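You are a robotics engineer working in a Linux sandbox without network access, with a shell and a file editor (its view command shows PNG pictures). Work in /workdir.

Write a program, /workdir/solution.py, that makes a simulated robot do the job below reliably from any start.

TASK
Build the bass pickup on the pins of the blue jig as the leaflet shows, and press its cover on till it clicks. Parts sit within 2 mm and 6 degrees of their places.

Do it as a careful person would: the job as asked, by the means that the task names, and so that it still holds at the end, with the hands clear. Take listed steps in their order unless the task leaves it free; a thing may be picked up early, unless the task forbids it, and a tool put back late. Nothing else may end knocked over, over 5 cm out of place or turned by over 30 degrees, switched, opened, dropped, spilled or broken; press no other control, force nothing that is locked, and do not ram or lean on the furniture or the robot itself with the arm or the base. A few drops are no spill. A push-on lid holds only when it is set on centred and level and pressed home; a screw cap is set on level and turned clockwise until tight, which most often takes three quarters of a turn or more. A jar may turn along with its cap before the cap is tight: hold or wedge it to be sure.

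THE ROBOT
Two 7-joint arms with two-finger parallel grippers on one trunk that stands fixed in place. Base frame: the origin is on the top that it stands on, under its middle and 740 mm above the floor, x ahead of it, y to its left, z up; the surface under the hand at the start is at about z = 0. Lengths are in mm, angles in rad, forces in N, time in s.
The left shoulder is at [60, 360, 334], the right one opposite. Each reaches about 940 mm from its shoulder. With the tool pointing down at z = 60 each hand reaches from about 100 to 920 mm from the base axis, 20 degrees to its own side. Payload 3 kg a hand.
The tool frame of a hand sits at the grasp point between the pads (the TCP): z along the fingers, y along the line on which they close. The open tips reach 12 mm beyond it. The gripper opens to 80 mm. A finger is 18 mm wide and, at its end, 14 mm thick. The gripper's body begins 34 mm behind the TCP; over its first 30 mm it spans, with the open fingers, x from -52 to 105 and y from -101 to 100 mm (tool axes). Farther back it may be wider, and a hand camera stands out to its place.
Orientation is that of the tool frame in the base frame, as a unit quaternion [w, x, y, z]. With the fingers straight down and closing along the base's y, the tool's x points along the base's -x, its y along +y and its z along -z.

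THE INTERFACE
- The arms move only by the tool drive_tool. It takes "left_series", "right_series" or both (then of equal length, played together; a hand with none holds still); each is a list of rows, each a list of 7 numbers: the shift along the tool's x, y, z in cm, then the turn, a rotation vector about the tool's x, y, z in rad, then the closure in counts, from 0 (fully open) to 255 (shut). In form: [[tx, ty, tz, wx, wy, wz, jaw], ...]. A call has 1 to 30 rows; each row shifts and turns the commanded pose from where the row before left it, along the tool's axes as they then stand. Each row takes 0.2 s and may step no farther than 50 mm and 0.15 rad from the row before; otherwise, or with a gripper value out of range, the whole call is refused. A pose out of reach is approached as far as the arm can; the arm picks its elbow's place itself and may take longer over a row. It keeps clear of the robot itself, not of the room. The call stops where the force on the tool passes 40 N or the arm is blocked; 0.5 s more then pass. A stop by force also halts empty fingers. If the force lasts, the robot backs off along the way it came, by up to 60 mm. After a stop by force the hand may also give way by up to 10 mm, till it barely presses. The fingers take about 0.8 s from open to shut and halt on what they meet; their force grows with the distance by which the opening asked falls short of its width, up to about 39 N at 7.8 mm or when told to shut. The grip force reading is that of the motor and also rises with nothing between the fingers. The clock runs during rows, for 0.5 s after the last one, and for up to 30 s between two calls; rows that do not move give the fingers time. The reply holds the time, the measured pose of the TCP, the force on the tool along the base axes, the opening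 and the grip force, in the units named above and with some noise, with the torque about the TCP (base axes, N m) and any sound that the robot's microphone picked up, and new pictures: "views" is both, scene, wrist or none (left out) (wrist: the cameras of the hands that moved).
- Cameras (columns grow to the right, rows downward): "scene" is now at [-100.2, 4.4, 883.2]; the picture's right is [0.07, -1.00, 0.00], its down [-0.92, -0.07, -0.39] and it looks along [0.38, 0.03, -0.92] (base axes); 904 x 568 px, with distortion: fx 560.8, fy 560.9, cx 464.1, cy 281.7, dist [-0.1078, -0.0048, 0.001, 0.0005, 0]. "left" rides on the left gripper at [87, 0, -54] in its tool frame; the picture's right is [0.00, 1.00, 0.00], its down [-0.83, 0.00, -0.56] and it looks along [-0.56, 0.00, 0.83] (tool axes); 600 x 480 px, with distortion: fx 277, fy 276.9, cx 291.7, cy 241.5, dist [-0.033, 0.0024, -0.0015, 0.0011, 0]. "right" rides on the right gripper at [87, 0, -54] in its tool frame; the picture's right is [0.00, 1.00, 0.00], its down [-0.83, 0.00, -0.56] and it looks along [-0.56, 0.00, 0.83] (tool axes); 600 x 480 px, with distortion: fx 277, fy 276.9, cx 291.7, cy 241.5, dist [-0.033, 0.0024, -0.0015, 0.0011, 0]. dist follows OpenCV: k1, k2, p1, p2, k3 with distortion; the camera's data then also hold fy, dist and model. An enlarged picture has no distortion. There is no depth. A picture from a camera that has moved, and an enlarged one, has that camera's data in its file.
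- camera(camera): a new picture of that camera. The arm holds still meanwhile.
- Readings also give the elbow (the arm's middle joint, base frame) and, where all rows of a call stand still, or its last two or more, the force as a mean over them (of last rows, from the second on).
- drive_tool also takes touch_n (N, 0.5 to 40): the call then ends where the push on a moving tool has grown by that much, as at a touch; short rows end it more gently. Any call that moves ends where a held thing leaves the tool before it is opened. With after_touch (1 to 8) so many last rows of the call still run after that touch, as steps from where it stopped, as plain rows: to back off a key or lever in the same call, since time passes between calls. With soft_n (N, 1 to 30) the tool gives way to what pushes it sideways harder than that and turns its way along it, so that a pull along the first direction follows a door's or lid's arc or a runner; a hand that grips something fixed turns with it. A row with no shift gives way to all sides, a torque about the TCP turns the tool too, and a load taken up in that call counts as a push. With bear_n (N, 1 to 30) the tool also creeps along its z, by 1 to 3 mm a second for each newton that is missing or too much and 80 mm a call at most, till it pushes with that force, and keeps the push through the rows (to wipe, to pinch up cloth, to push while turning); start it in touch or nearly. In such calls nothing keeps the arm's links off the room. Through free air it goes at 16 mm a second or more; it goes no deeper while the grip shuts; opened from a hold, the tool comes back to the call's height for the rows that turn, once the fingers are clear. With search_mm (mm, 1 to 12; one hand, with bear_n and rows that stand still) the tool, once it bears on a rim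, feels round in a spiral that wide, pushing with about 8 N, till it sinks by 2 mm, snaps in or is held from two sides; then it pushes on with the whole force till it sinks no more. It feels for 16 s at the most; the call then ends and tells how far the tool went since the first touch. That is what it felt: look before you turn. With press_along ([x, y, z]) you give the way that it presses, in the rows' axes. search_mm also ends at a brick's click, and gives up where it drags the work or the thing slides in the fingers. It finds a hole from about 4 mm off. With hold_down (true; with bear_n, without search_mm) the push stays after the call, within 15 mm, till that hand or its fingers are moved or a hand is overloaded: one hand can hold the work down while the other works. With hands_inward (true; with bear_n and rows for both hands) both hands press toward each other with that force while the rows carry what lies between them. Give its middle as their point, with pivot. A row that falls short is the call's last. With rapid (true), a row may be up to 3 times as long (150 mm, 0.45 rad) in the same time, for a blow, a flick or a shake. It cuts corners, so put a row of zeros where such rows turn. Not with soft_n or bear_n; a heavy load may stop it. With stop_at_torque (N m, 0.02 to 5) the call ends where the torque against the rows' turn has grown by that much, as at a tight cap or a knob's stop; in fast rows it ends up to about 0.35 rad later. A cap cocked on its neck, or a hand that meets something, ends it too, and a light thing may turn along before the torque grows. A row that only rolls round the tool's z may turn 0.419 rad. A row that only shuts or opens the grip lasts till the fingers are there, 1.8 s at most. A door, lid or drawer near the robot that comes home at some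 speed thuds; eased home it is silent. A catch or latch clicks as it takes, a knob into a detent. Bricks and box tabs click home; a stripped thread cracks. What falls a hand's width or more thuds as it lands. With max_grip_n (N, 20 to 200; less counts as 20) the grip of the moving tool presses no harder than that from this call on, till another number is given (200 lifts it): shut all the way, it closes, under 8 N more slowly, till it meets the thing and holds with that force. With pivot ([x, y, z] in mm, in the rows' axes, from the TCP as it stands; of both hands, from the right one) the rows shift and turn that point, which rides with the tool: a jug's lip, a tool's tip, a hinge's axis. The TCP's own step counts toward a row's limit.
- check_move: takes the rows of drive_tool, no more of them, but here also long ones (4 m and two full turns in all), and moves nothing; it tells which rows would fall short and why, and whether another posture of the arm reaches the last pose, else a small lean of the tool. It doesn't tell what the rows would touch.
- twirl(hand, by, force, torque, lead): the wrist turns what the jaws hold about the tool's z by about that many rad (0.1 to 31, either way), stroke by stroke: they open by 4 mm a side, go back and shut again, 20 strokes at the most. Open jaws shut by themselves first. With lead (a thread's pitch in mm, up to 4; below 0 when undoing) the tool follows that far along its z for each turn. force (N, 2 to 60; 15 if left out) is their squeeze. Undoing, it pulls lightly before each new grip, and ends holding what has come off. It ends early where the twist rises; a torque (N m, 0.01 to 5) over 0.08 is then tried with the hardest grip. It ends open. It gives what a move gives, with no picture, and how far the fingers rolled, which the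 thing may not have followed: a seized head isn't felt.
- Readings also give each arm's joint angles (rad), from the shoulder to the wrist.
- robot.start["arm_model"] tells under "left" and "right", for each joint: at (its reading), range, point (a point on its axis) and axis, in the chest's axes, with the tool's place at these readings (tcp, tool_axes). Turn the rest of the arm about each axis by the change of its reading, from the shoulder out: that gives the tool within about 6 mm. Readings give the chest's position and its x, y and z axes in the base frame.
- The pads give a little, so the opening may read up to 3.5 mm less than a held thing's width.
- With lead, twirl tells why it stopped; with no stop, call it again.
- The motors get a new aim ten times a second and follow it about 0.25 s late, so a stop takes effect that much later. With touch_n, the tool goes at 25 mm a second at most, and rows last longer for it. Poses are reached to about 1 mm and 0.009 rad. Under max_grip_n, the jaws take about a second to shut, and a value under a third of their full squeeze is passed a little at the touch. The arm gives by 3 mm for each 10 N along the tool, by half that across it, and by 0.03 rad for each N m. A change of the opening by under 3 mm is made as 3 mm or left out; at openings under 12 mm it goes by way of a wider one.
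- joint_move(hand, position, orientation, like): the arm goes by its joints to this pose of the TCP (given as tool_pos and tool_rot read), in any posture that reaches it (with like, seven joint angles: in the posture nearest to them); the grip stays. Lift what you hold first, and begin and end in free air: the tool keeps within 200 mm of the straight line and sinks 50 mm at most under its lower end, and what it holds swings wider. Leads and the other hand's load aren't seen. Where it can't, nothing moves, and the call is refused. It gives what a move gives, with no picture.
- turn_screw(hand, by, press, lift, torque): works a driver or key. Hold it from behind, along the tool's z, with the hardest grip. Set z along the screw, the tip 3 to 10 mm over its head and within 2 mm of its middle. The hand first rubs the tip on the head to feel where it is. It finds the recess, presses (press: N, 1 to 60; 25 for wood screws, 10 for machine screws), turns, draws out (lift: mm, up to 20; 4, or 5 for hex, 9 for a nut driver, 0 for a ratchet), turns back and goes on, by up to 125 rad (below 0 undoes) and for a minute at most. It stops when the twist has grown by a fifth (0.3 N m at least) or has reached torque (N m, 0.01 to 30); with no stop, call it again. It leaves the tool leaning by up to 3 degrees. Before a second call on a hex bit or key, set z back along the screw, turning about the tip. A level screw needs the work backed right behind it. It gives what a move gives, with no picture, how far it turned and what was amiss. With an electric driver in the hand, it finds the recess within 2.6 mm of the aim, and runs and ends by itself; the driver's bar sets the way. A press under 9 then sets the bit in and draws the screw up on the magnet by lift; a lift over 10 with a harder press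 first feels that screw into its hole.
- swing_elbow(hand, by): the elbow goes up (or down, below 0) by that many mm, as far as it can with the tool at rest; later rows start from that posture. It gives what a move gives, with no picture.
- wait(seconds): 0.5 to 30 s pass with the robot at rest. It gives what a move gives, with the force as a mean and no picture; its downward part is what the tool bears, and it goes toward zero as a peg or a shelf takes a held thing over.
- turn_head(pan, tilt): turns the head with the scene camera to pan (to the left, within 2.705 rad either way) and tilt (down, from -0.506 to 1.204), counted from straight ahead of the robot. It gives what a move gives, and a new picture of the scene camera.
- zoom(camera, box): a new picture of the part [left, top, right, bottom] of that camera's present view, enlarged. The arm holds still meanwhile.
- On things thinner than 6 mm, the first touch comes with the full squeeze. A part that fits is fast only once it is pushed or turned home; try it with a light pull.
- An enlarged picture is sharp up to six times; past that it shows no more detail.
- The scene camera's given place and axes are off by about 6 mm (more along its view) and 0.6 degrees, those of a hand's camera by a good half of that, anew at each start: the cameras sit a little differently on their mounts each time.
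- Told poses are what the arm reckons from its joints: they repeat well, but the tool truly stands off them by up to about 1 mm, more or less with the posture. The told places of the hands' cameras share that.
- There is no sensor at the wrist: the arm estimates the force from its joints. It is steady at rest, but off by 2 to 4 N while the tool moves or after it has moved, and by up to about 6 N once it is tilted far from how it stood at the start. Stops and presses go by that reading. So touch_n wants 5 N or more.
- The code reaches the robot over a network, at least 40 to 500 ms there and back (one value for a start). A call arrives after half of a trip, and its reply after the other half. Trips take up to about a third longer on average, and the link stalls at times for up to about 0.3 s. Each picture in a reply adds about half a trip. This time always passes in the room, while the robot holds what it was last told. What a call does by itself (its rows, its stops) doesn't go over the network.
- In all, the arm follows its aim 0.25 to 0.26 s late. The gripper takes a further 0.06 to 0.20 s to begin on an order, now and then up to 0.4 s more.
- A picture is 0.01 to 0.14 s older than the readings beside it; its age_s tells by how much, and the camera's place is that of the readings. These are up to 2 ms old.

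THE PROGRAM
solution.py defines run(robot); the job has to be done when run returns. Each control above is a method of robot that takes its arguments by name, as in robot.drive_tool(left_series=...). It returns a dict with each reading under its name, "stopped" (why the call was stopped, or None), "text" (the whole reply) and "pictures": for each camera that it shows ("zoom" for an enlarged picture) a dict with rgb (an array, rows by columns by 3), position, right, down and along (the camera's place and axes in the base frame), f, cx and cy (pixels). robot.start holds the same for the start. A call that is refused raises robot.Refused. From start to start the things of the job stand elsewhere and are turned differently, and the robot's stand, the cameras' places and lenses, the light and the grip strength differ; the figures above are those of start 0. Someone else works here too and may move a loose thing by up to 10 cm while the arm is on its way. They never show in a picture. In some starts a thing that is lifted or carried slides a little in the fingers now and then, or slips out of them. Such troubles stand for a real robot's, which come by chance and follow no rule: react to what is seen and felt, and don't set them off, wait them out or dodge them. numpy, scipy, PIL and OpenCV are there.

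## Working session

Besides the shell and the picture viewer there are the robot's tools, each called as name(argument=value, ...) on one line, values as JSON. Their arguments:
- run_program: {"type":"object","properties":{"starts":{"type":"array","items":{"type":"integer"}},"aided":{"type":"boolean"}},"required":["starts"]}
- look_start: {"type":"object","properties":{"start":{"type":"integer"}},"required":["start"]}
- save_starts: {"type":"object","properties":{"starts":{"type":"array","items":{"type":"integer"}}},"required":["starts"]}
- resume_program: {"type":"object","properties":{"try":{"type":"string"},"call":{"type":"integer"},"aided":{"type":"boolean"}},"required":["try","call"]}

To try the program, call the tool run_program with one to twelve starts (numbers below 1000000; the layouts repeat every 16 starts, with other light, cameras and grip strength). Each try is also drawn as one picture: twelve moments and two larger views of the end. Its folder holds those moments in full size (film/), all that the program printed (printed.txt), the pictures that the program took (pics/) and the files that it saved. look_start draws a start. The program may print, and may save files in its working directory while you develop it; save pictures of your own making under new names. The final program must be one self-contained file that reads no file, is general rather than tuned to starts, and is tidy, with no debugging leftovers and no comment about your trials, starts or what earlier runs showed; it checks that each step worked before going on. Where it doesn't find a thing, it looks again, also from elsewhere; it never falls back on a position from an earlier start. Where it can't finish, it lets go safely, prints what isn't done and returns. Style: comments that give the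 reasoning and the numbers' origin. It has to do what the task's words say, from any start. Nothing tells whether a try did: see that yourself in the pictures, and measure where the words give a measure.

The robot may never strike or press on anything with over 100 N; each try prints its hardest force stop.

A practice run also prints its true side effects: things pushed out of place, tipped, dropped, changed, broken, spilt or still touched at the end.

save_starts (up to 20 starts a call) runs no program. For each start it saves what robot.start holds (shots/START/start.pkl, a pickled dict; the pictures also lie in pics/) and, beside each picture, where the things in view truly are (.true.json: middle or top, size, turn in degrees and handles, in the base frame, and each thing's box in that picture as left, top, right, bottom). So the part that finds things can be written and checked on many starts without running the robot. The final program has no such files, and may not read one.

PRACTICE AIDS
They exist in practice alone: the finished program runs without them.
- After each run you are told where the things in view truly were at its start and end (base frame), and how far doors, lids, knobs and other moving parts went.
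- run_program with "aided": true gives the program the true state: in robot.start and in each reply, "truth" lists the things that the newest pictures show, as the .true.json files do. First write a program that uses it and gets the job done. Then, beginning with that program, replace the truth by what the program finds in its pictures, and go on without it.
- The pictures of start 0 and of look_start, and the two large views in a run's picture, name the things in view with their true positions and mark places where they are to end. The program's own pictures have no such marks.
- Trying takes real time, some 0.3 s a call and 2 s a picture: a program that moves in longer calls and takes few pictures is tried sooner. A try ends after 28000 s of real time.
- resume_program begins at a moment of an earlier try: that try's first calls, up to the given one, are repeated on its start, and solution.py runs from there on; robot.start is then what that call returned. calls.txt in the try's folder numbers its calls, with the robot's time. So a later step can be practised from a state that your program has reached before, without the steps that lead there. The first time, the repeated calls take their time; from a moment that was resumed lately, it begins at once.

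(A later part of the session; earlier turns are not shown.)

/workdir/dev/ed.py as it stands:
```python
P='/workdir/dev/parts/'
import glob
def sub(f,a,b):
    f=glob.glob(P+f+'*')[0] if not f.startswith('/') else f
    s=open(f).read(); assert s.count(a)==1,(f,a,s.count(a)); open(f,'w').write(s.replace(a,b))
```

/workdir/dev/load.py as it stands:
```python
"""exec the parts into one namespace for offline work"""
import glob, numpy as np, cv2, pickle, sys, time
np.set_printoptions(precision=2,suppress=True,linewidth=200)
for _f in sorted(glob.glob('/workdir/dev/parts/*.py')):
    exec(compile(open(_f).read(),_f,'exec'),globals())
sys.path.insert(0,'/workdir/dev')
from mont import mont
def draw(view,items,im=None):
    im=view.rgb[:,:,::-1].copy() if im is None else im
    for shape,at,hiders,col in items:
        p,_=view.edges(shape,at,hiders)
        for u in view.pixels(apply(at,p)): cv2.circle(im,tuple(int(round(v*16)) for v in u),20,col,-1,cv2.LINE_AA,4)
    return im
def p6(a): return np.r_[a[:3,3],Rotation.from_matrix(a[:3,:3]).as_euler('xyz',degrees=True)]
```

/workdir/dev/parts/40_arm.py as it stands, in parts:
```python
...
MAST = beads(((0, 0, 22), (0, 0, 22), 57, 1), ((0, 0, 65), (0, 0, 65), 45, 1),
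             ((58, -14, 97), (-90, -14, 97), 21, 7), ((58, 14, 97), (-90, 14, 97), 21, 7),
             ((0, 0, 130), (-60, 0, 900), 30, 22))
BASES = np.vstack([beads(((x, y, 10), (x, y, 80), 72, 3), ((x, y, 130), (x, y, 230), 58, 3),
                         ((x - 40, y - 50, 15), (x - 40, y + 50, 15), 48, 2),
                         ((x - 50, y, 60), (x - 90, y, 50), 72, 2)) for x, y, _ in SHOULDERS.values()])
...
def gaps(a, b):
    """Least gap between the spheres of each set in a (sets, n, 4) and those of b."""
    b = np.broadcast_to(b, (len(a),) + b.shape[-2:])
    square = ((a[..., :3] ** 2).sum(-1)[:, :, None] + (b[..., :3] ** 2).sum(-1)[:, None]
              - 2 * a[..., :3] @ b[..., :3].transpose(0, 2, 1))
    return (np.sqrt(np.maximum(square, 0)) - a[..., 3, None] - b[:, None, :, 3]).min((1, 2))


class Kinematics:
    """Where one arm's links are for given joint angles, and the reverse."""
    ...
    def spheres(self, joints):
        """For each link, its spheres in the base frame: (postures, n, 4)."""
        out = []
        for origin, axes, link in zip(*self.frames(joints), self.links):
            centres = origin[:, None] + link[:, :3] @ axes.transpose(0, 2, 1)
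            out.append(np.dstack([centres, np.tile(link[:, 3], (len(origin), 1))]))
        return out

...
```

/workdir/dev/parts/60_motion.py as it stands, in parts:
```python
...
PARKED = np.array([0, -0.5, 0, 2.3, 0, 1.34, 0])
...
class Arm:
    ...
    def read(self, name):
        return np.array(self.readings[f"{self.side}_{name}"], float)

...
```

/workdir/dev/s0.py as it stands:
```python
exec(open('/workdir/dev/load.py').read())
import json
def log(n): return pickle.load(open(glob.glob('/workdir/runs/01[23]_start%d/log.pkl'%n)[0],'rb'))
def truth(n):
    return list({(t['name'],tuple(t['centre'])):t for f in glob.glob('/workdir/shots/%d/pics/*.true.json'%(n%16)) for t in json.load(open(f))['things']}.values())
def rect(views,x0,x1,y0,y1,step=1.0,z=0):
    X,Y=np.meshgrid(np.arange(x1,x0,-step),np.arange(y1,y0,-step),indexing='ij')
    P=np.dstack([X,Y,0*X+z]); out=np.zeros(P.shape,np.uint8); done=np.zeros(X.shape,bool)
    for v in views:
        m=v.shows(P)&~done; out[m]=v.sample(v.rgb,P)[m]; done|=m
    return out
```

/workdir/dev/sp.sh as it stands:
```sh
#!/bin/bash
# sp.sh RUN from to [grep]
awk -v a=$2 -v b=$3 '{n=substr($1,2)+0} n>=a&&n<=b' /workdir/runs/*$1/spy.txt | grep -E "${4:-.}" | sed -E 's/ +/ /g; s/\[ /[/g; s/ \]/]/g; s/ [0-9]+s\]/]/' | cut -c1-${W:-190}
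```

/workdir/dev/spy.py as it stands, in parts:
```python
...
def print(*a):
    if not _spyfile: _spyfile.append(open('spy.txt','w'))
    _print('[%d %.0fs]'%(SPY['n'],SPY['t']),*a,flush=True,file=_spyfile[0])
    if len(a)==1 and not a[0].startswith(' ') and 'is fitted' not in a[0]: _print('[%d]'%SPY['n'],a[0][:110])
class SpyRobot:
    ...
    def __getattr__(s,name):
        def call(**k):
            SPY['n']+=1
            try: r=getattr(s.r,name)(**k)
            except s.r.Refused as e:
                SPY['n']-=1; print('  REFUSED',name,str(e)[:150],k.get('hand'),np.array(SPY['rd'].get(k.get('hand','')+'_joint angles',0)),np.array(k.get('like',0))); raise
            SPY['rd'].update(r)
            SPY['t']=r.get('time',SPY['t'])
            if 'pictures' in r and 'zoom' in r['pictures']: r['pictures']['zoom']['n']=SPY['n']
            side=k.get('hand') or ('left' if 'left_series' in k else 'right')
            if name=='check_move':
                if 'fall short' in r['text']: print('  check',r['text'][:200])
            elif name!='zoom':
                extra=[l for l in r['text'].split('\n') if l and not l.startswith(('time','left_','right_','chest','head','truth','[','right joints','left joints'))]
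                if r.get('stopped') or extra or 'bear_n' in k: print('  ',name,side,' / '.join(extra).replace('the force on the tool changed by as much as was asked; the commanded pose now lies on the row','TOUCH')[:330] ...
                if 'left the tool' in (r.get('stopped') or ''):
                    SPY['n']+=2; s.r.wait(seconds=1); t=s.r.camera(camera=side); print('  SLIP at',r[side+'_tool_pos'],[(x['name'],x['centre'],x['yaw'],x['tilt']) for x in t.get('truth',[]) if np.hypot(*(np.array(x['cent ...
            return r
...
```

```bash
cd /workdir; W=220 dev/sp.sh 023_start4 360 375; W=220 dev/sp.sh 023_start7 330 342;  W=220 dev/sp.sh 023_start8 33 62 | grep -v FIND; W=200 dev/sp.sh 023_start13 0 9; W=250 dev/sp.sh 023_start7 0 999 "40 N|force on|stopped"
```

```text
[360] took cover w 56.8 hold [-0.13 -0.06 19.01 179.84 0.35 -0.1]
[364] fit check_hold cover pic 364 sup 0.80 d [-0.14 -0.07 -0.24 0.14 -0. -0.17] at [340.66 -106.85 75.35 -0.17 0.16 90.3]
[364] fit check_hold cover pic 364 sup 0.81 d [-0.13 -0.07 -0.24 0.14 -0. -0.17] at [340.66 -106.84 75.35 -0.17 0.16 90.3]
[365] fit check_base baseplate pic 365 sup 0.90 d [0.21 0.56 0.32 0.03 -0.08 0.99] at [340.36 -106.89 20.1 0.03 -0.08 -89.75]
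[366] drive {'touch_n': 12} off [-0.34 -0.15 -1.54 -0.06 0.03 -0.01] F [0.8 -1.1 0.8] T [0.1 0.1 0.11] z 42.8
[367] drive_tool left heard: snap F [-6.1, 7.6, 27.4] w 56.8
[367] drive {'bear_n': 28} off [-1.04 0.25 -0.14 0.02 -0.05 0.15] F [-6.1 7.6 27.4] T [0.08 0.29 0.01] z 41.4
[373] fit check_base baseplate pic 373 sup 0.88 d [0.05 0.19 0.01 0.01 0. -0.1] at [340.55 -107.94 20.11 0.01 0. -90.85]
[374] fit check_seat cover pic 374 sup 0.67 d [0.05 0.55 0.06 -0.06 0.13 1.02] at [339.99 -107.88 22.08 -0.07 0.12 90.17]
[374] fit check_seat cover pic 374 sup 0.71 d [0.14 -0.15 0.3 3.16 0.7 0.1] at [340.7 -107.8 22.31 3.15 0.7 89.27]
[374] SEAT cover False [0.14 -0.15 0.3 3.16 0.7 0.1]
[374] fitting the cover: the cover does not sit at its place
[330] joint_move right stops so far: 1, the hardest at 40 N F [-0.8, 1.1, -0.5] w 56.7
[331] joint_move right stops so far: 1, the hardest at 40 N F [-0.2, 0.2, 0.3] w 56.4
[332] fit check_hold cover pic 332 sup 0.81 d [-0.16 0.05 -2.06 -0.07 -0.05 -0.18] at [339.99 -9.72 74.13 0.79 -0.24 89.86]
[333] fit check_base baseplate pic 333 sup 0.94 d [-0.26 -0.09 0.5 0.01 -0.04 0.32] at [340.13 -8.03 20.47 0.01 -0.04 90.3]
[334] drive_tool right stops so far: 1, the hardest at 40 N F [-0.4, -0.7, 1.0] w 56.7
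[334] drive {'touch_n': 12} off [-0.34 0.14 -1.36 0.03 -0.13 -0.02] F [-0.4 -0.7 1.] T [0.01 0.08 0.12] z 45.4
[335] drive_tool right heard: snap / stops so far: 1, the hardest at 40 N F [-7.0, -8.3, 28.0] w 56.4
[335] drive {'bear_n': 28} off [-0.43 -0.06 0.14 0.03 0.04 0.07] F [-7. -8.3 28.] T [-0.17 0.04 0.02] z 43.9
[336] drive_tool right stops so far: 1, the hardest at 40 N F [-0.6, -0.7, 0.2] w 62.7
[337] drive_tool right stops so far: 1, the hardest at 40 N F [-0.8, -0.9, -1.5] w 62.7
[338] drive_tool right stops so far: 1, the hardest at 40 N F [-0.9, -0.8, -1.6] w 79.6
[339] joint_move right stops so far: 1, the hardest at 40 N F [0.3, -0.4, 1.4] w 79.6
[340] fit check_base baseplate pic 340 sup 0.99 d [-0.12 -0.72 -0.19 -0. -0.01 -1.29] at [340.86 -7.15 20.28 -0. -0.01 89.01]
[341] fit check_seat cover pic 341 sup 0.67 d [0.03 0.42 -0.02 -0.27 -0.11 1.01] at [340.44 -7.11 22.16 -0.28 -0.12 90.02]
[341] fit check_seat cover pic 341 sup 0.70 d [0.08 -0.22 0.24 2.9 0.44 0.24] at [341.08 -7.07 22.42 2.9 0.42 89.26]
[341] SEAT cover False [0.08 -0.22 0.24 2.9 0.44 0.24]
[341] fitting the cover: the cover does not sit at its place
[342] drive_tool right stops so far: 1, the hardest at 40 N F [0.6, -0.3, -0.3] w 79.6
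[33] took baseplate w 52.2 hold [-38.02 -0.28 15.8 179.86 0.42 0.13]
[36] fit check_hold baseplate pic 36 sup 0.98 d [-0.46 -0.15 -0.38 0.13 0.1 -0.05] at [339.47 -106.05 64.83 0.26 0.28 -89.82]
[37] fit check_base jig pic 37 sup 0.91 d [-0.21 -0.09 -1.07 -0.14 0. -0.5] at [340.66 -106.69 -0.62 -0.14 0. 89.58]
[38] drive {'touch_n': 12} off [0.15 -0.13 0.04 0.01 -0.17 -0.24] F [-2.7 0.6 -1.2] T [0.02 -0.11 0.3] z 36.6
[43] fit check_base jig pic 43 sup 0.62 d [-0.81 -0.35 0.81 -0.07 -0.13 0.17] at [338.97 -106.5 0.19 -0.07 -0.13 89.75]
[44] fit check_seat baseplate pic 44 sup 0.95 d [0.14 1.44 0.68 -0.05 -0.1 0.29] at [340.39 -106.7 20.16 0.02 0.03 -89.96]
[44] SEAT baseplate False [0.14 1.44 0.68 -0.05 -0.1 0.29]
[44] fitting the baseplate: the baseplate does not sit at its place
[51] PLAN baseplate [340. -107.] seat left lean -0 yaw -90 open 60.4 cost 1.6 to [339. -107.] q [0.99 0.37 0. 2.35 -0. 0.42 -0.58] 0.1s
[54] fit examine baseplate pic 54 sup 0.96 d [-0.31 0.09 -0.36 -0.05 0.16 -0.16] at [340.48 -106.38 19.81 -0.03 0.19 -90.12]
[55] fit examine spacer pic 55 sup 0.97 d [-0.65 0.23 -0.09 0.01 0.02 -0.98] at [456.33 -158.16 0.07 -0.01 0.07 104.48]
[55] fit examine pole pic 55 sup 0.75 d [0.07 0.38 -0.14 -0.01 -0.01 0.] at [274.75 -117.22 -0.15 0. -0. -0.]
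[55] PLAN baseplate [340. -106.] seat left lean -0 yaw -90 open 60.4 cost 1.1 to [339. -107.] q [0.99 0.37 0. 2.35 -0. 0.42 -0.58] 0.1s
[58] drive {'touch_n': 8} off [0.01 0.04 0.51 0.08 0.08 0.04] F [-0.4 -0.9 -0.4] T [0.07 -0.03 0.08] z 35.3
[59] took baseplate w 52.2 hold [-37.98 0.13 15.49 -179.86 -0.19 179.96]
[62] fit check_hold baseplate pic 62 sup 0.99 d [0.29 -0.07 -0.17 0.02 0.27 0.06] at [339.15 -106.35 63.49 0.15 0.53 -90.06]
[4] fit calibrate fingers pic 3 sup 0.84 d [-10.35 0.05 8.8 0.32 -0.21 0.11] at [-3.35 0.55 1.3 0.32 -0.21 0.11]
[8] fit calibrate fingers pic 7 sup 0.40 d [0.97 0.43 11.37 0.74 0.01 -0.84] at [1.97 -0.07 3.87 0.74 0.01 -0.84]
[8] setting up the left arm: the left camera does not make out its fingers
[271] drive_tool left stops so far: 1, the hardest at 40 N / stopped in row 1 (left hand): the force on the tool passed its limit at 40 N (the readings are from after the stop); the commanded pose is now the measured one F [-1.3, -0.1, 5.2] w 8.1
[272] drive_tool left stops so far: 1, the hardest at 40 N F [0.1, -0.4, -0.4] w 8.1
[273] joint_move left stops so far: 1, the hardest at 40 N F [-1.7, -1.0, -0.1] w 8.1
[276] drive_tool left stops so far: 1, the hardest at 40 N F [-2.3, 0.6, 0.9] w 8.1
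[277] drive_tool left stops so far: 1, the hardest at 40 N F [-2.3, 0.6, 1.1] w 14.0
[278] drive_tool left stops so far: 1, the hardest at 40 N F [-0.4, 0.4, 0.0] w 14.0
[279] drive_tool left stops so far: 1, the hardest at 40 N F [-0.1, 0.3, 0.2] w 79.8
[280] joint_move left stops so far: 1, the hardest at 40 N F [0.5, -0.4, 0.7] w 79.8
[283] joint_move left stops so far: 1, the hardest at 40 N F [-0.7, 0.9, 0.6] w 79.8
[285] drive_tool left stops so far: 1, the hardest at 40 N F [-0.7, 0.6, 0.8] w 16.9
[287] drive_tool left stops so far: 1, the hardest at 40 N F [-0.8, -0.1, 1.3] w 16.9
[288] drive_tool left stops so far: 1, the hardest at 40 N F [-0.9, -0.1, 2.6] w 8.1
[289] drive_tool left stops so far: 1, the hardest at 40 N F [0.3, -0.7, 0.1] w 8.1
[290] joint_move left stops so far: 1, the hardest at 40 N F [-0.5, -0.5, -0.5] w 8.1
[293] drive_tool left stops so far: 1, the hardest at 40 N F [-0.6, 1.1, 0.0] w 8.1
[294] drive_tool left stops so far: 1, the hardest at 40 N F [-0.9, 0.9, 0.2] w 14.0
[295] drive_tool left stops so far: 1, the hardest at 40 N F [-0.7, -0.4, 0.3] w 14.0
[296] drive_tool left stops so far: 1, the hardest at 40 N F [-0.6, -0.6, 0.4] w 79.6
[297] joint_move left stops so far: 1, the hardest at 40 N F [0.3, 0.0, -1.0] w 79.6
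[300] joint_move left stops so far: 1, the hardest at 40 N F [-0.9, -0.5, -0.1] w 79.6
[301] joint_move left stops so far: 1, the hardest at 40 N F [-1.3, 0.3, 0.8] w 79.6
[303] drive_tool left stops so far: 1, the hardest at 40 N F [-1.0, -0.2, 1.7] w 16.9
[305] drive_tool left stops so far: 1, the hardest at 40 N F [0.8, -0.1, 1.6] w 16.9
[306] drive_tool left stops so far: 1, the hardest at 40 N F [0.8, 0.0, 1.8] w 8.3
[307] drive_tool left stops so far: 1, the hardest at 40 N F [-0.5, -0.4, -0.4] w 8.3
[308] joint_move left stops so far: 1, the hardest at 40 N F [-1.1, 0.4, 0.3] w 8.1
[309] joint_move left stops so far: 1, the hardest at 40 N F [-0.5, 0.5, 0.4] w 8.1
[310] joint_move left stops so far: 1, the hardest at 40 N F [-0.5, 0.8, 1.0] w 8.1
[313] drive_tool left stops so far: 1, the hardest at 40 N F [-0.6, -0.3, 1.2] w 8.1
[314] drive_tool left stops so far: 1, the hardest at 40 N F [-0.6, -0.2, 1.1] w 14.0
[315] drive_tool left stops so far: 1, the hardest at 40 N F [-0.5, -0.2, 0.0] w 14.0
[316] drive_tool left stops so far: 1, the hardest at 40 N F [-0.6, -0.2, -0.1] w 80.1
[317] joint_move left stops so far: 1, the hardest at 40 N F [-1.1, 0.0, -0.8] w 80.1
[320] joint_move left stops so far: 1, the hardest at 40 N F [0.4, -1.0, 0.9] w 80.1
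[321] joint_move left stops so far: 1, the hardest at 40 N F [-0.7, 0.1, 0.0] w 80.1
[322] joint_move right stops so far: 1, the hardest at 40 N F [-0.4, -0.7, 0.8] w 80.1
[323] joint_move right stops so far: 1, the hardest at 40 N F [-0.3, -1.1, 0.1] w 80.1
[325] drive_tool right stops so far: 1, the hardest at 40 N F [-0.7, -1.3, -0.1] w 65.0
[327] drive_tool right stops so far: 1, the hardest at 40 N F [-1.3, -0.4, 0.8] w 65.0
[328] drive_tool right stops so far: 1, the hardest at 40 N F [-1.3, -0.4, 0.8] w 56.7
[329] drive_tool right stops so far: 1, the hardest at 40 N F [-0.9, -0.1, -0.3] w 56.7
[330] joint_move right stops so far: 1, the hardest at 40 N F [-0.8, 1.1, -0.5] w 56.7
[331] joint_move right stops so far: 1, the hardest at 40 N F [-0.2, 0.2, 0.3] w 56.4
[334] drive_tool right stops so far: 1, the hardest at 40 N F [-0.4, -0.7, 1.0] w 56.7
[335] drive_tool right heard: snap / stops so far: 1, the hardest at 40 N F [-7.0, -8.3, 28.0] w 56.4
[336] drive_tool right stops so far: 1, the hardest at 40 N F [-0.6, -0.7, 0.2] w 62.7
[337] drive_tool right stops so far: 1, the hardest at 40 N F [-0.8, -0.9, -1.5] w 62.7
[338] drive_tool right stops so far: 1, the hardest at 40 N F [-0.9, -0.8, -1.6] w 79.6
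[339] joint_move right stops so far: 1, the hardest at 40 N F [0.3, -0.4, 1.4] w 79.6
[342] drive_tool right stops so far: 1, the hardest at 40 N F [0.6, -0.3, -0.3] w 79.6
[343] joint_move right stops so far: 1, the hardest at 40 N F [-0.9, -0.3, -0.3] w 79.6
[344] joint_move right stops so far: 1, the hardest at 40 N F [-0.5, 0.0, 0.2] w 79.6
[350] joint_move right stops so far: 1, the hardest at 40 N F [-0.7, -1.1, -0.5] w 79.6
[351] joint_move right stops so far: 1, the hardest at 40 N F [-0.8, -0.4, 0.1] w 79.6
[353] drive_tool right stops so far: 1, the hardest at 40 N F [-0.7, -0.9, -0.6] w 65.5
[355] drive_tool right stops so far: 1, the hardest at 40 N F [-0.8, -1.5, 1.1] w 65.5
[356] drive_tool right stops so far: 1, the hardest at 40 N F [-1.0, -1.5, 1.1] w 56.7
[357] drive_tool right stops so far: 1, the hardest at 40 N F [-0.8, -0.6, -4.4] w 56.7
[358] joint_move right stops so far: 1, the hardest at 40 N F [-0.6, -0.5, -4.1] w 56.7
[361] joint_move right stops so far: 1, the hardest at 40 N F [-0.6, 0.3, -2.5] w 56.7
[362] joint_move right stops so far: 1, the hardest at 40 N F [-0.1, -0.2, -3.1] w 56.7
[363] drive_tool right stops so far: 1, the hardest at 40 N / stopped in row 13 (right hand): TOUCH's line, as far along as the tool got F [-0.6, -0.6, -3.4] w 56.7
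[364] drive_tool right stops so far: 1, the hardest at 40 N F [-0.8, -0.7, -0.2] w 69.7
[365] drive_tool right stops so far: 1, the hardest at 40 N F [-0.8, -0.1, -1.2] w 69.7
[366] joint_move right stops so far: 1, the hardest at 40 N F [-0.8, -0.1, 1.0] w 69.7
[367] joint_move right stops so far: 1, the hardest at 40 N F [0.6, -0.2, -0.3] w 69.7
[373] joint_move left stops so far: 1, the hardest at 40 N F [-1.7, 0.1, -0.3] w 80.1
[374] joint_move left stops so far: 1, the hardest at 40 N F [-0.2, -0.5, -0.3] w 80.1
[377] drive_tool left stops so far: 1, the hardest at 40 N F [-0.6, 0.1, -0.5] w 65.0
[379] drive_tool left stops so far: 1, the hardest at 40 N F [0.1, 0.7, 1.1] w 65.0
[380] drive_tool left stops so far: 1, the hardest at 40 N F [-0.2, 0.7, 1.1] w 56.7
[381] drive_tool left stops so far: 1, the hardest at 40 N F [-1.9, 0.6, -3.6] w 56.7
[382] joint_move left stops so far: 1, the hardest at 40 N F [-1.2, 0.3, -4.0] w 56.7
[383] joint_move left stops so far: 1, the hardest at 40 N F [-1.3, -0.3, -3.5] w 56.7
[386] joint_move left stops so far: 1, the hardest at 40 N F [-1.1, 0.7, -3.6] w 56.7
[387] joint_move left stops so far: 1, the hardest at 40 N F [0.0, 0.2, -4.0] w 56.7
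[388] joint_move left stops so far: 1, the hardest at 40 N F [-0.4, -0.7, -2.9] w 56.7
[389] joint_move left stops so far: 1, the hardest at 40 N F [-1.0, 0.0, -2.1] w 56.7
[390] joint_move left stops so far: 1, the hardest at 40 N F [0.0, -0.3, -3.7] w 56.7
[391] drive_tool left stops so far: 1, the hardest at 40 N / stopped in row 13 (left hand): TOUCH's line, as far along as the tool got F [-0.7, 0.3, -2.8] w 56.7
[392] drive_tool left stops so far: 1, the hardest at 40 N F [-0.5, 0.4, -0.1] w 69.7
[393] drive_tool left stops so far: 1, the hardest at 40 N F [-0.5, 0.3, -0.4] w 69.7
[394] joint_move left stops so far: 1, the hardest at 40 N F [-0.6, 0.5, 1.4] w 69.7
[395] joint_move left stops so far: 1, the hardest at 40 N F [0.2, -1.3, 1.4] w 69.7
[396] joint_move left stops so far: 1, the hardest at 40 N F [-0.6, 0.5, 0.2] w 69.7
[402] drive_tool right stops so far: 1, the hardest at 40 N F [0.5, -0.5, -0.5] w 79.6
[403] joint_move right stops so far: 1, the hardest at 40 N F [-0.3, -1.1, 0.5] w 79.6
[404] joint_move right stops so far: 1, the hardest at 40 N F [0.3, -0.8, 0.9] w 79.6
[406] drive_tool right stops so far: 1, the hardest at 40 N F [-0.2, -0.6, 0.4] w 65.5
[408] drive_tool right stops so far: 1, the hardest at 40 N F [-1.4, -0.5, 1.6] w 65.5
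[409] drive_tool right stops so far: 1, the hardest at 40 N F [-1.3, -0.6, 1.8] w 56.7
[410] drive_tool right stops so far: 1, the hardest at 40 N F [0.7, -1.1, -3.7] w 56.7
[411] joint_move right stops so far: 1, the hardest at 40 N F [0.4, -0.5, -2.3] w 56.7
[412] joint_move right stops so far: 1, the hardest at 40 N F [-0.8, 0.0, -1.6] w 56.7
[413] joint_move right stops so far: 1, the hardest at 40 N F [-0.6, 0.4, -3.6] w 56.7
[416] joint_move right stops so far: 1, the hardest at 40 N F [-0.4, -0.8, -4.0] w 56.7
[417] joint_move right stops so far: 1, the hardest at 40 N F [0.3, -0.2, -3.2] w 56.7
[418] joint_move right stops so far: 1, the hardest at 40 N F [-0.5, -0.5, -1.8] w 56.7
[419] drive_tool right stops so far: 1, the hardest at 40 N / stopped in row 13 (right hand): TOUCH's line, as far along as the tool got F [-2.4, -0.7, -1.8] w 56.7
[420] drive_tool right stops so far: 1, the hardest at 40 N F [-2.0, -0.9, 0.8] w 69.7
[421] drive_tool right stops so far: 1, the hardest at 40 N F [-1.4, 0.5, 0.1] w 69.7
[422] joint_move right stops so far: 1, the hardest at 40 N F [-0.9, 0.5, 0.8] w 69.7
[423] joint_move right stops so far: 1, the hardest at 40 N F [0.2, 0.0, -0.1] w 69.7
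[429] drive_tool left stops so far: 1, the hardest at 40 N F [-0.8, 0.6, 0.3] w 79.6
[430] joint_move left stops so far: 1, the hardest at 40 N F [-0.8, 0.3, -0.2] w 79.6
[431] joint_move left stops so far: 1, the hardest at 40 N F [-0.4, -1.1, -0.2] w 79.6
[434] drive_tool left stops so far: 1, the hardest at 40 N F [-0.7, -0.8, -0.8] w 65.5
[436] drive_tool left stops so far: 1, the hardest at 40 N F [-0.2, 0.1, -0.7] w 65.5
[437] drive_tool left stops so far: 1, the hardest at 40 N F [-0.5, 0.0, -0.3] w 56.7
[438] drive_tool left stops so far: 1, the hardest at 40 N F [-0.4, -0.8, -4.0] w 56.7
[439] joint_move left stops so far: 1, the hardest at 40 N F [-1.2, 1.4, -3.6] w 56.7
[440] joint_move left stops so far: 1, the hardest at 40 N F [-0.6, 1.0, -4.3] w 56.7
[443] joint_move left stops so far: 1, the hardest at 40 N F [0.4, -1.3, -2.7] w 56.7
[444] joint_move left stops so far: 1, the hardest at 40 N F [0.5, 0.5, -2.5] w 56.7
[445] joint_move left stops so far: 1, the hardest at 40 N F [-0.7, 0.1, -2.9] w 56.7
[446] joint_move left stops so far: 1, the hardest at 40 N F [-0.1, 0.7, -3.4] w 56.7
[447] joint_move left stops so far: 1, the hardest at 40 N F [-0.4, 1.2, -2.7] w 56.7
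[448] joint_move left stops so far: 1, the hardest at 40 N F [-0.9, 0.9, -3.2] w 56.7
[449] joint_move left stops so far: 1, the hardest at 40 N F [-0.5, 0.7, -3.9] w 56.7
[450] drive_tool left stops so far: 1, the hardest at 40 N / stopped in row 13 (left hand): TOUCH's line, as far along as the tool got F [0.1, 0.5, -2.5] w 56.7
[451] drive_tool left stops so far: 1, the hardest at 40 N F [0.1, 0.5, 0.4] w 69.7
[452] drive_tool left stops so far: 1, the hardest at 40 N F [-1.2, -0.5, -0.4] w 69.7
[453] joint_move left stops so far: 1, the hardest at 40 N F [0.3, -0.3, 0.4] w 69.7
[454] joint_move left stops so far: 1, the hardest at 40 N F [-0.1, -0.2, 0.4] w 69.7
[455] joint_move left stops so far: 1, the hardest at 40 N F [0.0, 0.5, -0.6] w 69.7
[461] drive_tool right stops so far: 1, the hardest at 40 N F [0.0, -0.1, 0.3] w 79.6
[462] joint_move right stops so far: 1, the hardest at 40 N F [-0.4, -1.3, 0.6] w 79.6
[463] joint_move right stops so far: 1, the hardest at 40 N F [0.4, -1.1, 0.1] w 79.6
[465] joint_move right stops so far: 1, the hardest at 40 N F [0.2, -1.3, -0.2] w 79.6
[466] drive_tool right stops so far: 1, the hardest at 40 N F [0.3, -1.2, -0.2] w 65.5
[468] drive_tool right stops so far: 1, the hardest at 40 N F [-0.3, 0.1, 1.2] w 65.5
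[469] drive_tool right stops so far: 1, the hardest at 40 N F [-0.7, -0.9, 3.4] w 56.7
[470] drive_tool right stops so far: 1, the hardest at 40 N F [-0.1, -0.6, -3.3] w 56.7
[471] joint_move right stops so far: 1, the hardest at 40 N F [-1.0, -1.0, -3.2] w 56.7
[472] joint_move right stops so far: 1, the hardest at 40 N F [-0.7, -0.2, -2.4] w 56.7
[473] joint_move right stops so far: 1, the hardest at 40 N F [-2.4, -0.3, -3.2] w 56.7
[476] joint_move right stops so far: 1, the hardest at 40 N F [-1.4, -0.7, -3.8] w 56.7
[477] joint_move right stops so far: 1, the hardest at 40 N F [-0.5, 1.2, -3.0] w 56.7
[478] joint_move right stops so far: 1, the hardest at 40 N F [1.0, -0.6, -3.0] w 56.7
[479] drive_tool right stops so far: 1, the hardest at 40 N / stopped in row 13 (right hand): TOUCH's line, as far along as the tool got F [-1.0, 0.1, -1.7] w 56.7
[480] drive_tool right stops so far: 1, the hardest at 40 N F [-0.9, 0.2, 1.0] w 69.7
[481] drive_tool right stops so far: 1, the hardest at 40 N F [-1.1, -0.4, -0.9] w 69.7
[482] joint_move right stops so far: 1, the hardest at 40 N F [-0.7, 0.4, 0.0] w 69.7
[483] joint_move right stops so far: 1, the hardest at 40 N F [-0.6, 0.1, -1.6] w 69.7
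[489] drive_tool left stops so far: 1, the hardest at 40 N F [-0.4, 1.0, -0.5] w 79.8
[490] joint_move left stops so far: 1, the hardest at 40 N F [0.2, 0.8, 0.4] w 79.8
[491] joint_move left stops so far: 1, the hardest at 40 N F [0.8, 1.4, 0.5] w 79.8
[494] joint_move left stops so far: 1, the hardest at 40 N F [0.3, 1.4, 0.3] w 79.8
[495] drive_tool left stops so far: 1, the hardest at 40 N F [0.6, 1.4, 0.4] w 65.8
[497] drive_tool left stops so far: 1, the hardest at 40 N F [-0.6, 0.5, 0.4] w 65.8
[498] drive_tool left stops so far: 1, the hardest at 40 N F [-0.5, 0.6, 0.4] w 56.7
[499] drive_tool left stops so far: 1, the hardest at 40 N F [-0.4, 0.6, -4.3] w 56.7
[500] joint_move left stops so far: 1, the hardest at 40 N F [-0.8, 0.4, -3.8] w 56.7
[501] joint_move left stops so far: 1, the hardest at 40 N F [-0.3, 1.2, -2.9] w 56.7
[504] joint_move left stops so far: 1, the hardest at 40 N F [-0.8, -1.2, -3.3] w 56.7
[505] joint_move left stops so far: 1, the hardest at 40 N F [1.1, -0.7, -3.5] w 56.7
[506] joint_move left stops so far: 1, the hardest at 40 N F [-0.6, 0.9, -3.2] w 56.7
[507] joint_move left stops so far: 1, the hardest at 40 N F [0.0, -0.3, -3.5] w 56.7
[508] joint_move left stops so far: 1, the hardest at 40 N F [-0.7, 0.7, -3.4] w 56.7
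[509] joint_move left stops so far: 1, the hardest at 40 N F [-0.9, 0.6, -3.8] w 56.7
[510] drive_tool left stops so far: 1, the hardest at 40 N / stopped in row 13 (left hand): TOUCH's line, as far along as the tool got F [-2.2, 0.6, -2.4] w 56.7
[511] drive_tool left stops so far: 1, the hardest at 40 N F [-2.1, 0.5, 0.6] w 69.7
[512] drive_tool left stops so far: 1, the hardest at 40 N F [-0.9, -0.7, 0.2] w 69.7
[513] joint_move left stops so far: 1, the hardest at 40 N F [-0.9, -0.9, 1.9] w 69.7
[514] joint_move left stops so far: 1, the hardest at 40 N F [0.2, -1.1, 0.2] w 69.7
[515] joint_move left stops so far: 1, the hardest at 40 N F [0.2, -1.0, -0.3] w 69.7
```

```bash
cd /workdir && W=220 dev/sp.sh 023_start0 290 330 "PLAN|REFUSED" | uniq | cut -c1-170 | sed 's/joint_move it found no way there; nothing moved//' | head -24;  W=220 dev/sp.sh 023_start6 250 470 "PLAN|REFUSED" | sed 's/joint_move it found no way there; nothing moved//' | awk '/PLAN/{p=$0} /REFUSED/{if(p){print p; print; p=""}}'; grep -h REFUSED runs/023_start{1,4,7,8,9,10,11,12,15}/spy.txt | sed -E 's/ +/ /g; s/joint_move it found no way there; nothing moved//' | head -20
```

```text
[291] PLAN pole [77. -247.] carry right lean 60 yaw 66 open 17.4 cost 3.6 to [244. -16.] q [1.04 0.21 0.2 2.87 0.06 1.11 0.05] 1.7s
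[294] REFUSED  right [0.52 -0.15 0.1 2.59 0.03 1.22 0.03] [1.04 0.21 0.2 2.87 0.06 1.11 0.05]
[295] REFUSED  right [0.61 -0.22 0.01 2.56 0.02 1.32 0.04] [1.04 0.21 0.2 2.87 0.06 1.11 0.05]
[296] REFUSED  right [0.61 -0.28 0.01 2.51 0.02 1.43 0.04] [1.04 0.21 0.2 2.87 0.06 1.11 0.05]
[296] REFUSED  right [0.61 -0.28 0.01 2.51 0.02 1.43 0.04] [0.71 0.06 0.54 2.9 0.07 1.24 0.05]
[297] REFUSED  right [0.6 -0.38 0.02 2.34 0.02 1.7 0.04] [1.04 0.21 0.2 2.87 0.06 1.11 0.05]
[297] REFUSED  right [0.6 -0.38 0.02 2.34 0.02 1.7 0.04] [0.71 0.06 0.54 2.9 0.07 1.24 0.05]
[303] PLAN pole [77. -247.] carry right lean 60 yaw 66 open 17.4 cost 5.6 to [244. -40.] q [1.05 0.21 0.2 2.87 0.06 1.11 0.05] 1.6s
[304] REFUSED  right [0.51 -0.14 0.11 2.58 0.03 1.23 0.03] [1.05 0.21 0.2 2.87 0.06 1.11 0.05]
[305] REFUSED  right [0.61 -0.21 0.01 2.55 0.02 1.33 0.04] [1.05 0.21 0.2 2.87 0.06 1.11 0.05]
[306] REFUSED  right [0.61 -0.27 0.01 2.51 0.02 1.44 0.04] [1.05 0.21 0.2 2.87 0.06 1.11 0.05]
[306] REFUSED  right [0.61 -0.27 0.01 2.51 0.02 1.44 0.04] [0.71 0.06 0.53 2.9 0.07 1.24 0.05]
[307] REFUSED  right [0.6 -0.38 0.02 2.33 0.02 1.71 0.04] [1.05 0.21 0.2 2.87 0.06 1.11 0.05]
[307] REFUSED  right [0.6 -0.38 0.02 2.33 0.02 1.71 0.04] [0.71 0.06 0.53 2.9 0.07 1.24 0.05]
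[313] PLAN pole [77. -247.] carry right lean 60 yaw 66 open 17.4 cost 7.6 to [244. -40.] q [1.05 0.21 0.2 2.87 0.06 1.11 0.05] 1.7s
[314] REFUSED  right [0.51 -0.14 0.12 2.58 0.03 1.23 0.03] [1.05 0.21 0.2 2.87 0.06 1.11 0.05]
[315] REFUSED  right [0.62 -0.21 0. 2.55 0.02 1.33 0.04] [1.05 0.21 0.2 2.87 0.06 1.11 0.05]
[316] REFUSED  right [0.61 -0.27 0.01 2.51 0.02 1.43 0.04] [1.05 0.21 0.2 2.87 0.06 1.11 0.05]
[316] REFUSED  right [0.61 -0.27 0.01 2.51 0.02 1.43 0.04] [0.71 0.06 0.53 2.9 0.07 1.24 0.05]
[317] REFUSED  right [0.6 -0.38 0.01 2.33 0.02 1.71 0.04] [1.05 0.21 0.2 2.87 0.06 1.11 0.05]
[317] REFUSED  right [0.6 -0.38 0.01 2.33 0.02 1.71 0.04] [0.71 0.06 0.53 2.9 0.07 1.24 0.05]
[323] PLAN pole [77. -247.] carry right lean 60 yaw 66 open 17.4 cost 9.6 to [244. -40.] q [1.05 0.21 0.2 2.87 0.06 1.11 0.05] 1.7s
[324] REFUSED  right [0.5 -0.15 0.12 2.59 0.03 1.23 0.03] [1.05 0.21 0.2 2.87 0.06 1.11 0.05]
[325] REFUSED  right [0.61 -0.22 0.01 2.55 0.02 1.33 0.04] [1.05 0.21 0.2 2.87 0.06 1.11 0.05]
[323] PLAN pole [150. -413.] carry right lean 60 yaw -22 open 17.4 cost 3.9 to [268. -112.] q [-0.33 0.2 -0.11 2.89 -0.03 1.1 -0.03] 2.1s
[325] REFUSED  right [-0.47 -0.24 0.03 2.93 -0.04 1.49 -0.03] [-0.33 0.2 -0.11 2.89 -0.03 1.1 -0.03]
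[404] PLAN pole [316. -63.] seat right lean -0 yaw -24 open 17.4 cost 5.2 to [329. -416.] q [0.86 0.17 -0. 2.74 0. 0.23 1.27] 1.1s
[410] REFUSED  right [0.77 0.2 -0.3 2.69 -0.89 0. 1.13] [0.63 0.22 -0.57 2.64 -1.8 -0.21 0.99]
[448] PLAN pole [150. -413.] carry right lean 60 yaw -67 open 17.4 cost 4.5 to [316. -64.] q [-1.01 0.18 0.09 2.93 0.24 1.08 0.03] 2.0s
[451] REFUSED  right [-0.88 -0.28 -0.07 2.98 0.19 1.48 0.12] [-1.01 0.18 0.09 2.93 0.24 1.08 0.03]
[464] PLAN pole [150. -413.] carry right lean 60 yaw -22 open 17.4 cost 5.9 to [316. -64.] q [-0.33 0.2 -0.11 2.89 -0.03 1.1 -0.03] 2.1s
[464] REFUSED  right [-0. -0.5 0. 2.3 0. 1.34 -0.] [-0.33 0.2 -0.11 2.89 -0.03 1.1 -0.03]
[387 582s] REFUSED  left [0.79 0.2 0.13 2.52 0.85 0.22 0.04] [ 0.59 0.28 0.33 2.53 1.74 -0.06 0.71]
[387 582s] REFUSED  left [0.79 0.2 0.13 2.52 0.85 0.22 0.04] [ 0.6 0.28 0.32 2.52 1.73 -0.06 0.72]
[387 582s] REFUSED  left [0.79 0.2 0.13 2.52 0.85 0.22 0.04] [ 0.53 0.24 0.37 2.52 1.81 -0.1 0.63]
[443 679s] REFUSED  left [ 0.7 0.24 0.21 2.53 0.87 0.12 -1.57] [ 0.52 0.25 0.38 2.52 1.84 -0.15 -2.55]
[443 679s] REFUSED  left [ 0.7 0.24 0.21 2.53 0.87 0.12 -1.57] [ 0.5 0.25 0.4 2.52 1.82 -0.15 -2.53]
[445 683s] REFUSED  left [ 0.6 0.23 0.3 2.56 1.63 -0.07 -2.33] [ 0.44 0.36 0.49 2.52 2.61 -0.34 -3.31]
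[445 683s] REFUSED  left [ 0.6 0.23 0.3 2.56 1.63 -0.07 -2.33] [ 0.44 0.36 0.49 2.52 2.61 -0.34 -3.31]
[445 683s] REFUSED  left [ 0.6 0.23 0.3 2.56 1.63 -0.07 -2.33] [ 0.31 0.27 0.59 2.52 2.76 -0.42 -3.49]
[447 687s] REFUSED  left [ 0.63 0.2 0.28 2.65 1.73 -0.16 -2.43] [ 0.44 0.36 0.49 2.52 2.61 -0.34 -3.31]
[447 687s] REFUSED  left [ 0.63 0.2 0.28 2.65 1.73 -0.16 -2.43] [ 0.44 0.36 0.49 2.52 2.61 -0.34 -3.31]
[447 687s] REFUSED  left [ 0.63 0.2 0.28 2.65 1.73 -0.16 -2.43] [ 0.44 0.36 0.49 2.52 2.61 -0.34 -3.31]
[447 687s] REFUSED  left [ 0.63 0.2 0.28 2.65 1.73 -0.16 -2.43] [ 0.31 0.27 0.59 2.52 2.76 -0.42 -3.49]
[504 787s] REFUSED  left [ 0.67 0.24 0.24 2.53 0.86 0.11 -1.56] [ 0.49 0.25 0.41 2.52 1.84 -0.15 -2.55]
[504 787s] REFUSED  left [ 0.67 0.24 0.24 2.53 0.86 0.11 -1.56] [ 0.48 0.25 0.42 2.53 1.81 -0.16 -2.53]
[506 791s] REFUSED  left [ 0.59 0.24 0.31 2.55 1.66 -0.07 -2.36] [ 0.42 0.36 0.5 2.53 2.61 -0.34 -3.32]
[506 791s] REFUSED  left [ 0.59 0.24 0.31 2.55 1.66 -0.07 -2.36] [ 0.42 0.36 0.5 2.53 2.61 -0.34 -3.32]
[506 791s] REFUSED  left [ 0.59 0.24 0.31 2.55 1.66 -0.07 -2.36] [ 0.29 0.27 0.6 2.52 2.76 -0.42 -3.49]
```

```bash
cd /workdir && python3 - <<'E'
exec(open('/workdir/dev/ed.py').read())
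sub('/workdir/dev/spy.py',"'right joints','left joints')","'right joints','left joints','stops so far')")
E
cat > /tmp/a.py <<'E'
exec(open('/workdir/dev/s0.py').read())
import re
rd=log(16)['rd']; K={s:Kinematics(s,rd) for s in('left','right')}
def det(side,q):
    L=K[side].spheres(q); o=np.hstack(K['left' if side=='right' else 'right'].spheres(PARKED))[0]; out=[]
    for nm,B in (('mast',MAST),('base',BASES),('other',o)):
        g=[gaps(l,B)[0] for l in L[2:]]; out.append((min(g),'%s-L%d'%(nm,np.argmin(g)+3)))
    for i in (4,5,6):
        for j in (0,1,2,3):
            if i-j>2: out.append((gaps(L[i],L[j])[0],'L%d-L%d'%(i+1,j+1)))
    out.append((gaps(L[6],L[4][:,:4])[0],'L7-L5'))
    low=min((l[0,:,2]-l[0,:,3]).min() for l in L[2:])
    return sorted(out)[:3],low
ref=set(); ok=[]
for f in glob.glob('/workdir/runs/02[03]_*/spy.txt')+glob.glob('/workdir/runs/01[5-9]_*/spy.txt'):
    for l in open(f):
        a=re.findall(r'\[([-\d. ]+)\]',l[12:])
        if 'REFUSED' in l and len(a)>=2:
            side='left' if ' left ' in l else 'right'
            ref.add((side,tuple(np.array(a[-1].split(),float)))); ok.append((side,np.array(a[-2].split(),float)))
seen=[]
for side,q in sorted(ref):
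    q=np.array(q)
    if any(s==side and abs(q-p).max()<.15 for s,p in seen): continue
    seen.append((side,q)); g,low=det(side,q); print('REF',side[0],q,' '.join('%s %.0f'%(n,v) for v,n in g),'low %.0f'%low)
r=sorted((det(s,q)[0][0],s[0],str(q)) for s,q in ok if len(q)==7)
for x in r[:10]: print('ok %.0f'%x[0][0],x[0][1],*x[1:])
E
python3 /tmp/a.py; W=200 dev/sp.sh 023_start7 262 273 | grep -v "stops so far: 1, the hardest at 40 N F"
```

```text
REF l [ 0.27  1.15  1.11  2.28  0.06 -0.04  1.6 ] base-L7 41 other-L7 42 mast-L5 76 low 81
REF l [ 0.29  0.27  0.6   2.52  2.76 -0.42 -3.49] L7-L5 121 L5-L2 151 mast-L7 152 low 128
REF l [ 0.42  0.36  0.5   2.53  2.61 -0.34 -3.32] L7-L5 127 mast-L7 145 base-L7 146 low 92
REF l [ 0.48  0.25  0.42  2.53  1.81 -0.16 -2.53] L7-L5 146 L5-L2 149 base-L3 187 low 111
REF l [ 0.53  0.24  0.37  2.52  1.81 -0.1   0.63] L7-L5 105 L5-L2 151 base-L3 187 low 113
REF l [ 0.79  0.73  0.68  2.17 -0.01  0.12 -1.09] base-L7 26 mast-L5 51 other-L6 62 low 55
REF l [ 1.4   0.64 -0.05  2.04 -1.44 -0.13  1.25] base-L7 29 mast-L3 43 other-L6 63 low 52
REF r [-1.01  0.18  0.09  2.93  0.24  1.08  0.03] base-L7 36 L7-L1 46 L5-L2 89 low 49
REF r [-0.33  0.2  -0.11  2.89 -0.03  1.1  -0.03] base-L7 40 L7-L1 51 L5-L2 96 low 47
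REF r [-0.05  0.04 -0.39  2.92 -0.04  1.23 -0.03] base-L7 42 L7-L1 42 L5-L2 91 low 83
REF r [ 0.07  0.26 -0.49  2.64 -1.76 -0.16 -2.12] L5-L1 126 L5-L2 130 L7-L5 144 low 95
REF r [ 0.1  -0.05 -0.26  2.67 -1.68 -0.03 -1.06] L5-L2 123 L7-L5 130 L5-L1 134 low 189
REF r [ 0.38  0.   -0.55  2.61 -2.02 -0.14 -1.81] L5-L1 132 L5-L2 138 L7-L5 140 low 181
REF r [ 0.38  0.3  -0.66  2.52 -2.68 -0.42  0.89] L7-L5 94 base-L7 133 L7-L1 140 low 123
REF r [ 0.42  0.25 -0.74  2.64 -2.63 -0.36 -2.36] base-L7 98 L7-L1 107 L6-L1 126 low 118
REF r [ 0.45  0.26 -0.68  2.52 -2.76 -0.45 -2.14] L7-L1 131 L7-L5 131 base-L7 133 low 137
REF r [ 0.53  0.24 -0.86  2.59 -2.69 -0.43  0.85] L7-L5 93 L7-L1 110 base-L7 117 low 137
REF r [ 0.59  0.08 -0.49  2.68 -1.57 -0.12  0.79] L7-L5 105 L5-L1 117 L5-L2 121 low 141
REF r [ 0.63  0.22 -0.57  2.64 -1.8  -0.21  0.99] L7-L5 103 L5-L1 121 L5-L2 130 low 108
REF r [0.71 0.06 0.53 2.9  0.07 1.24 0.05] mast-L5 41 base-L7 49 L7-L1 49 low 83
REF r [ 0.75  0.18 -1.04  2.63 -2.78 -0.45 -2.19] L7-L1 86 base-L7 100 L6-L1 106 low 151
REF r [1.04 0.21 0.2  2.87 0.06 1.11 0.05] mast-L5 38 base-L7 49 L7-L1 58 low 48
REF r [ 1.68  0.13 -0.18  2.94 -0.03  1.04 -0.03] mast-L6 23 base-L7 33 L7-L1 44 low 54
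ok 30 other-L6 l [ 1.02  0.47  0.38  2.2  -1.09  0.05  0.81]
ok 31 L7-L2 r [-1.   -0.53  0.04  2.94  0.2   1.77  0.13]
ok 32 mast-L5 l [ 1.04  0.47  0.36  2.21 -1.07  0.04  0.79]
ok 36 base-L7 l [ 1.17  0.55  0.21  2.14 -1.26 -0.02  0.99]
ok 37 L7-L2 r [-0.98 -0.42  0.03  2.96  0.2   1.63  0.12]
ok 37 L7-L2 r [-0.98 -0.42  0.03  2.96  0.2   1.63  0.12]
ok 37 L7-L2 r [-0.97 -0.41  0.03  2.96  0.2   1.63  0.11]
ok 38 base-L7 l [ 1.19  0.55  0.19  2.15 -1.22 -0.03  0.96]
ok 38 L7-L2 r [-0.98 -0.42  0.02  2.96  0.2   1.63  0.11]
ok 41 L7-L2 r [-0.43 -0.48 -0.01  2.89 -0.04  1.77 -0.03]
[263] fit check_base coil pic 263 sup 0.93 d [-0.28 -0.26 -0.32 -0.43 0.06 -0.04] at [329.52 -7.13 29.91 -0.43 0.06 90.13]
[264] fit check_seat pole pic 264 sup 0.88 d [-0.12 -0. 0.74 -0. -0.9 0.] at [329.49 -35.64 25.67 -0.06 -1.34 0.21]
[264] SEAT pole True [-0.12 -0. 0.74 -0. -0.9 0.]
[264] the pole is fitted
[264] PLAN pole [176. -145.] seat left lean -0 yaw -45 open 17.4 cost 0.8 to [330. -17.] q [1.35 0.4 0. 2.32 0. 0.42 0.56] 1.0s
[266] fit examine pole pic 266 sup 0.68 d [-0.33 -0.37 0.32 -0.06 -0.02 -0.] at [176.58 -143.23 0.29 -0.05 -0.03 0.]
[267] fit examine pole pic 267 sup 0.69 d [0.28 -0.16 0.15 -0.06 0. -0.] at [138.99 -141.09 0.11 -0.04 -0. -0.]
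[267] PLAN pole [177. -143.] seat left lean -0 yaw -45 open 17.4 cost 0.7 to [330. -17.] q [1.34 0.39 0. 2.33 -0. 0.42 0.56] 1.2s
[270] drive {'touch_n': 8} off [0.07 -0.6 0.09 0.09 0.21 -0.16] F [-0.9 0.1 -0.3] T [0.02 0.07 0.01] z 29.2
[271] drive_tool left stops so far: 1, the hardest at 40 N / stopped in row 1 (left hand): the force on the tool passed its limit at 40 N (the readings are from after the stop); the commanded pose is 
[271] took pole w 8.1 hold [0.71 0.91 31.11 179.91 0.13 135.08]
```

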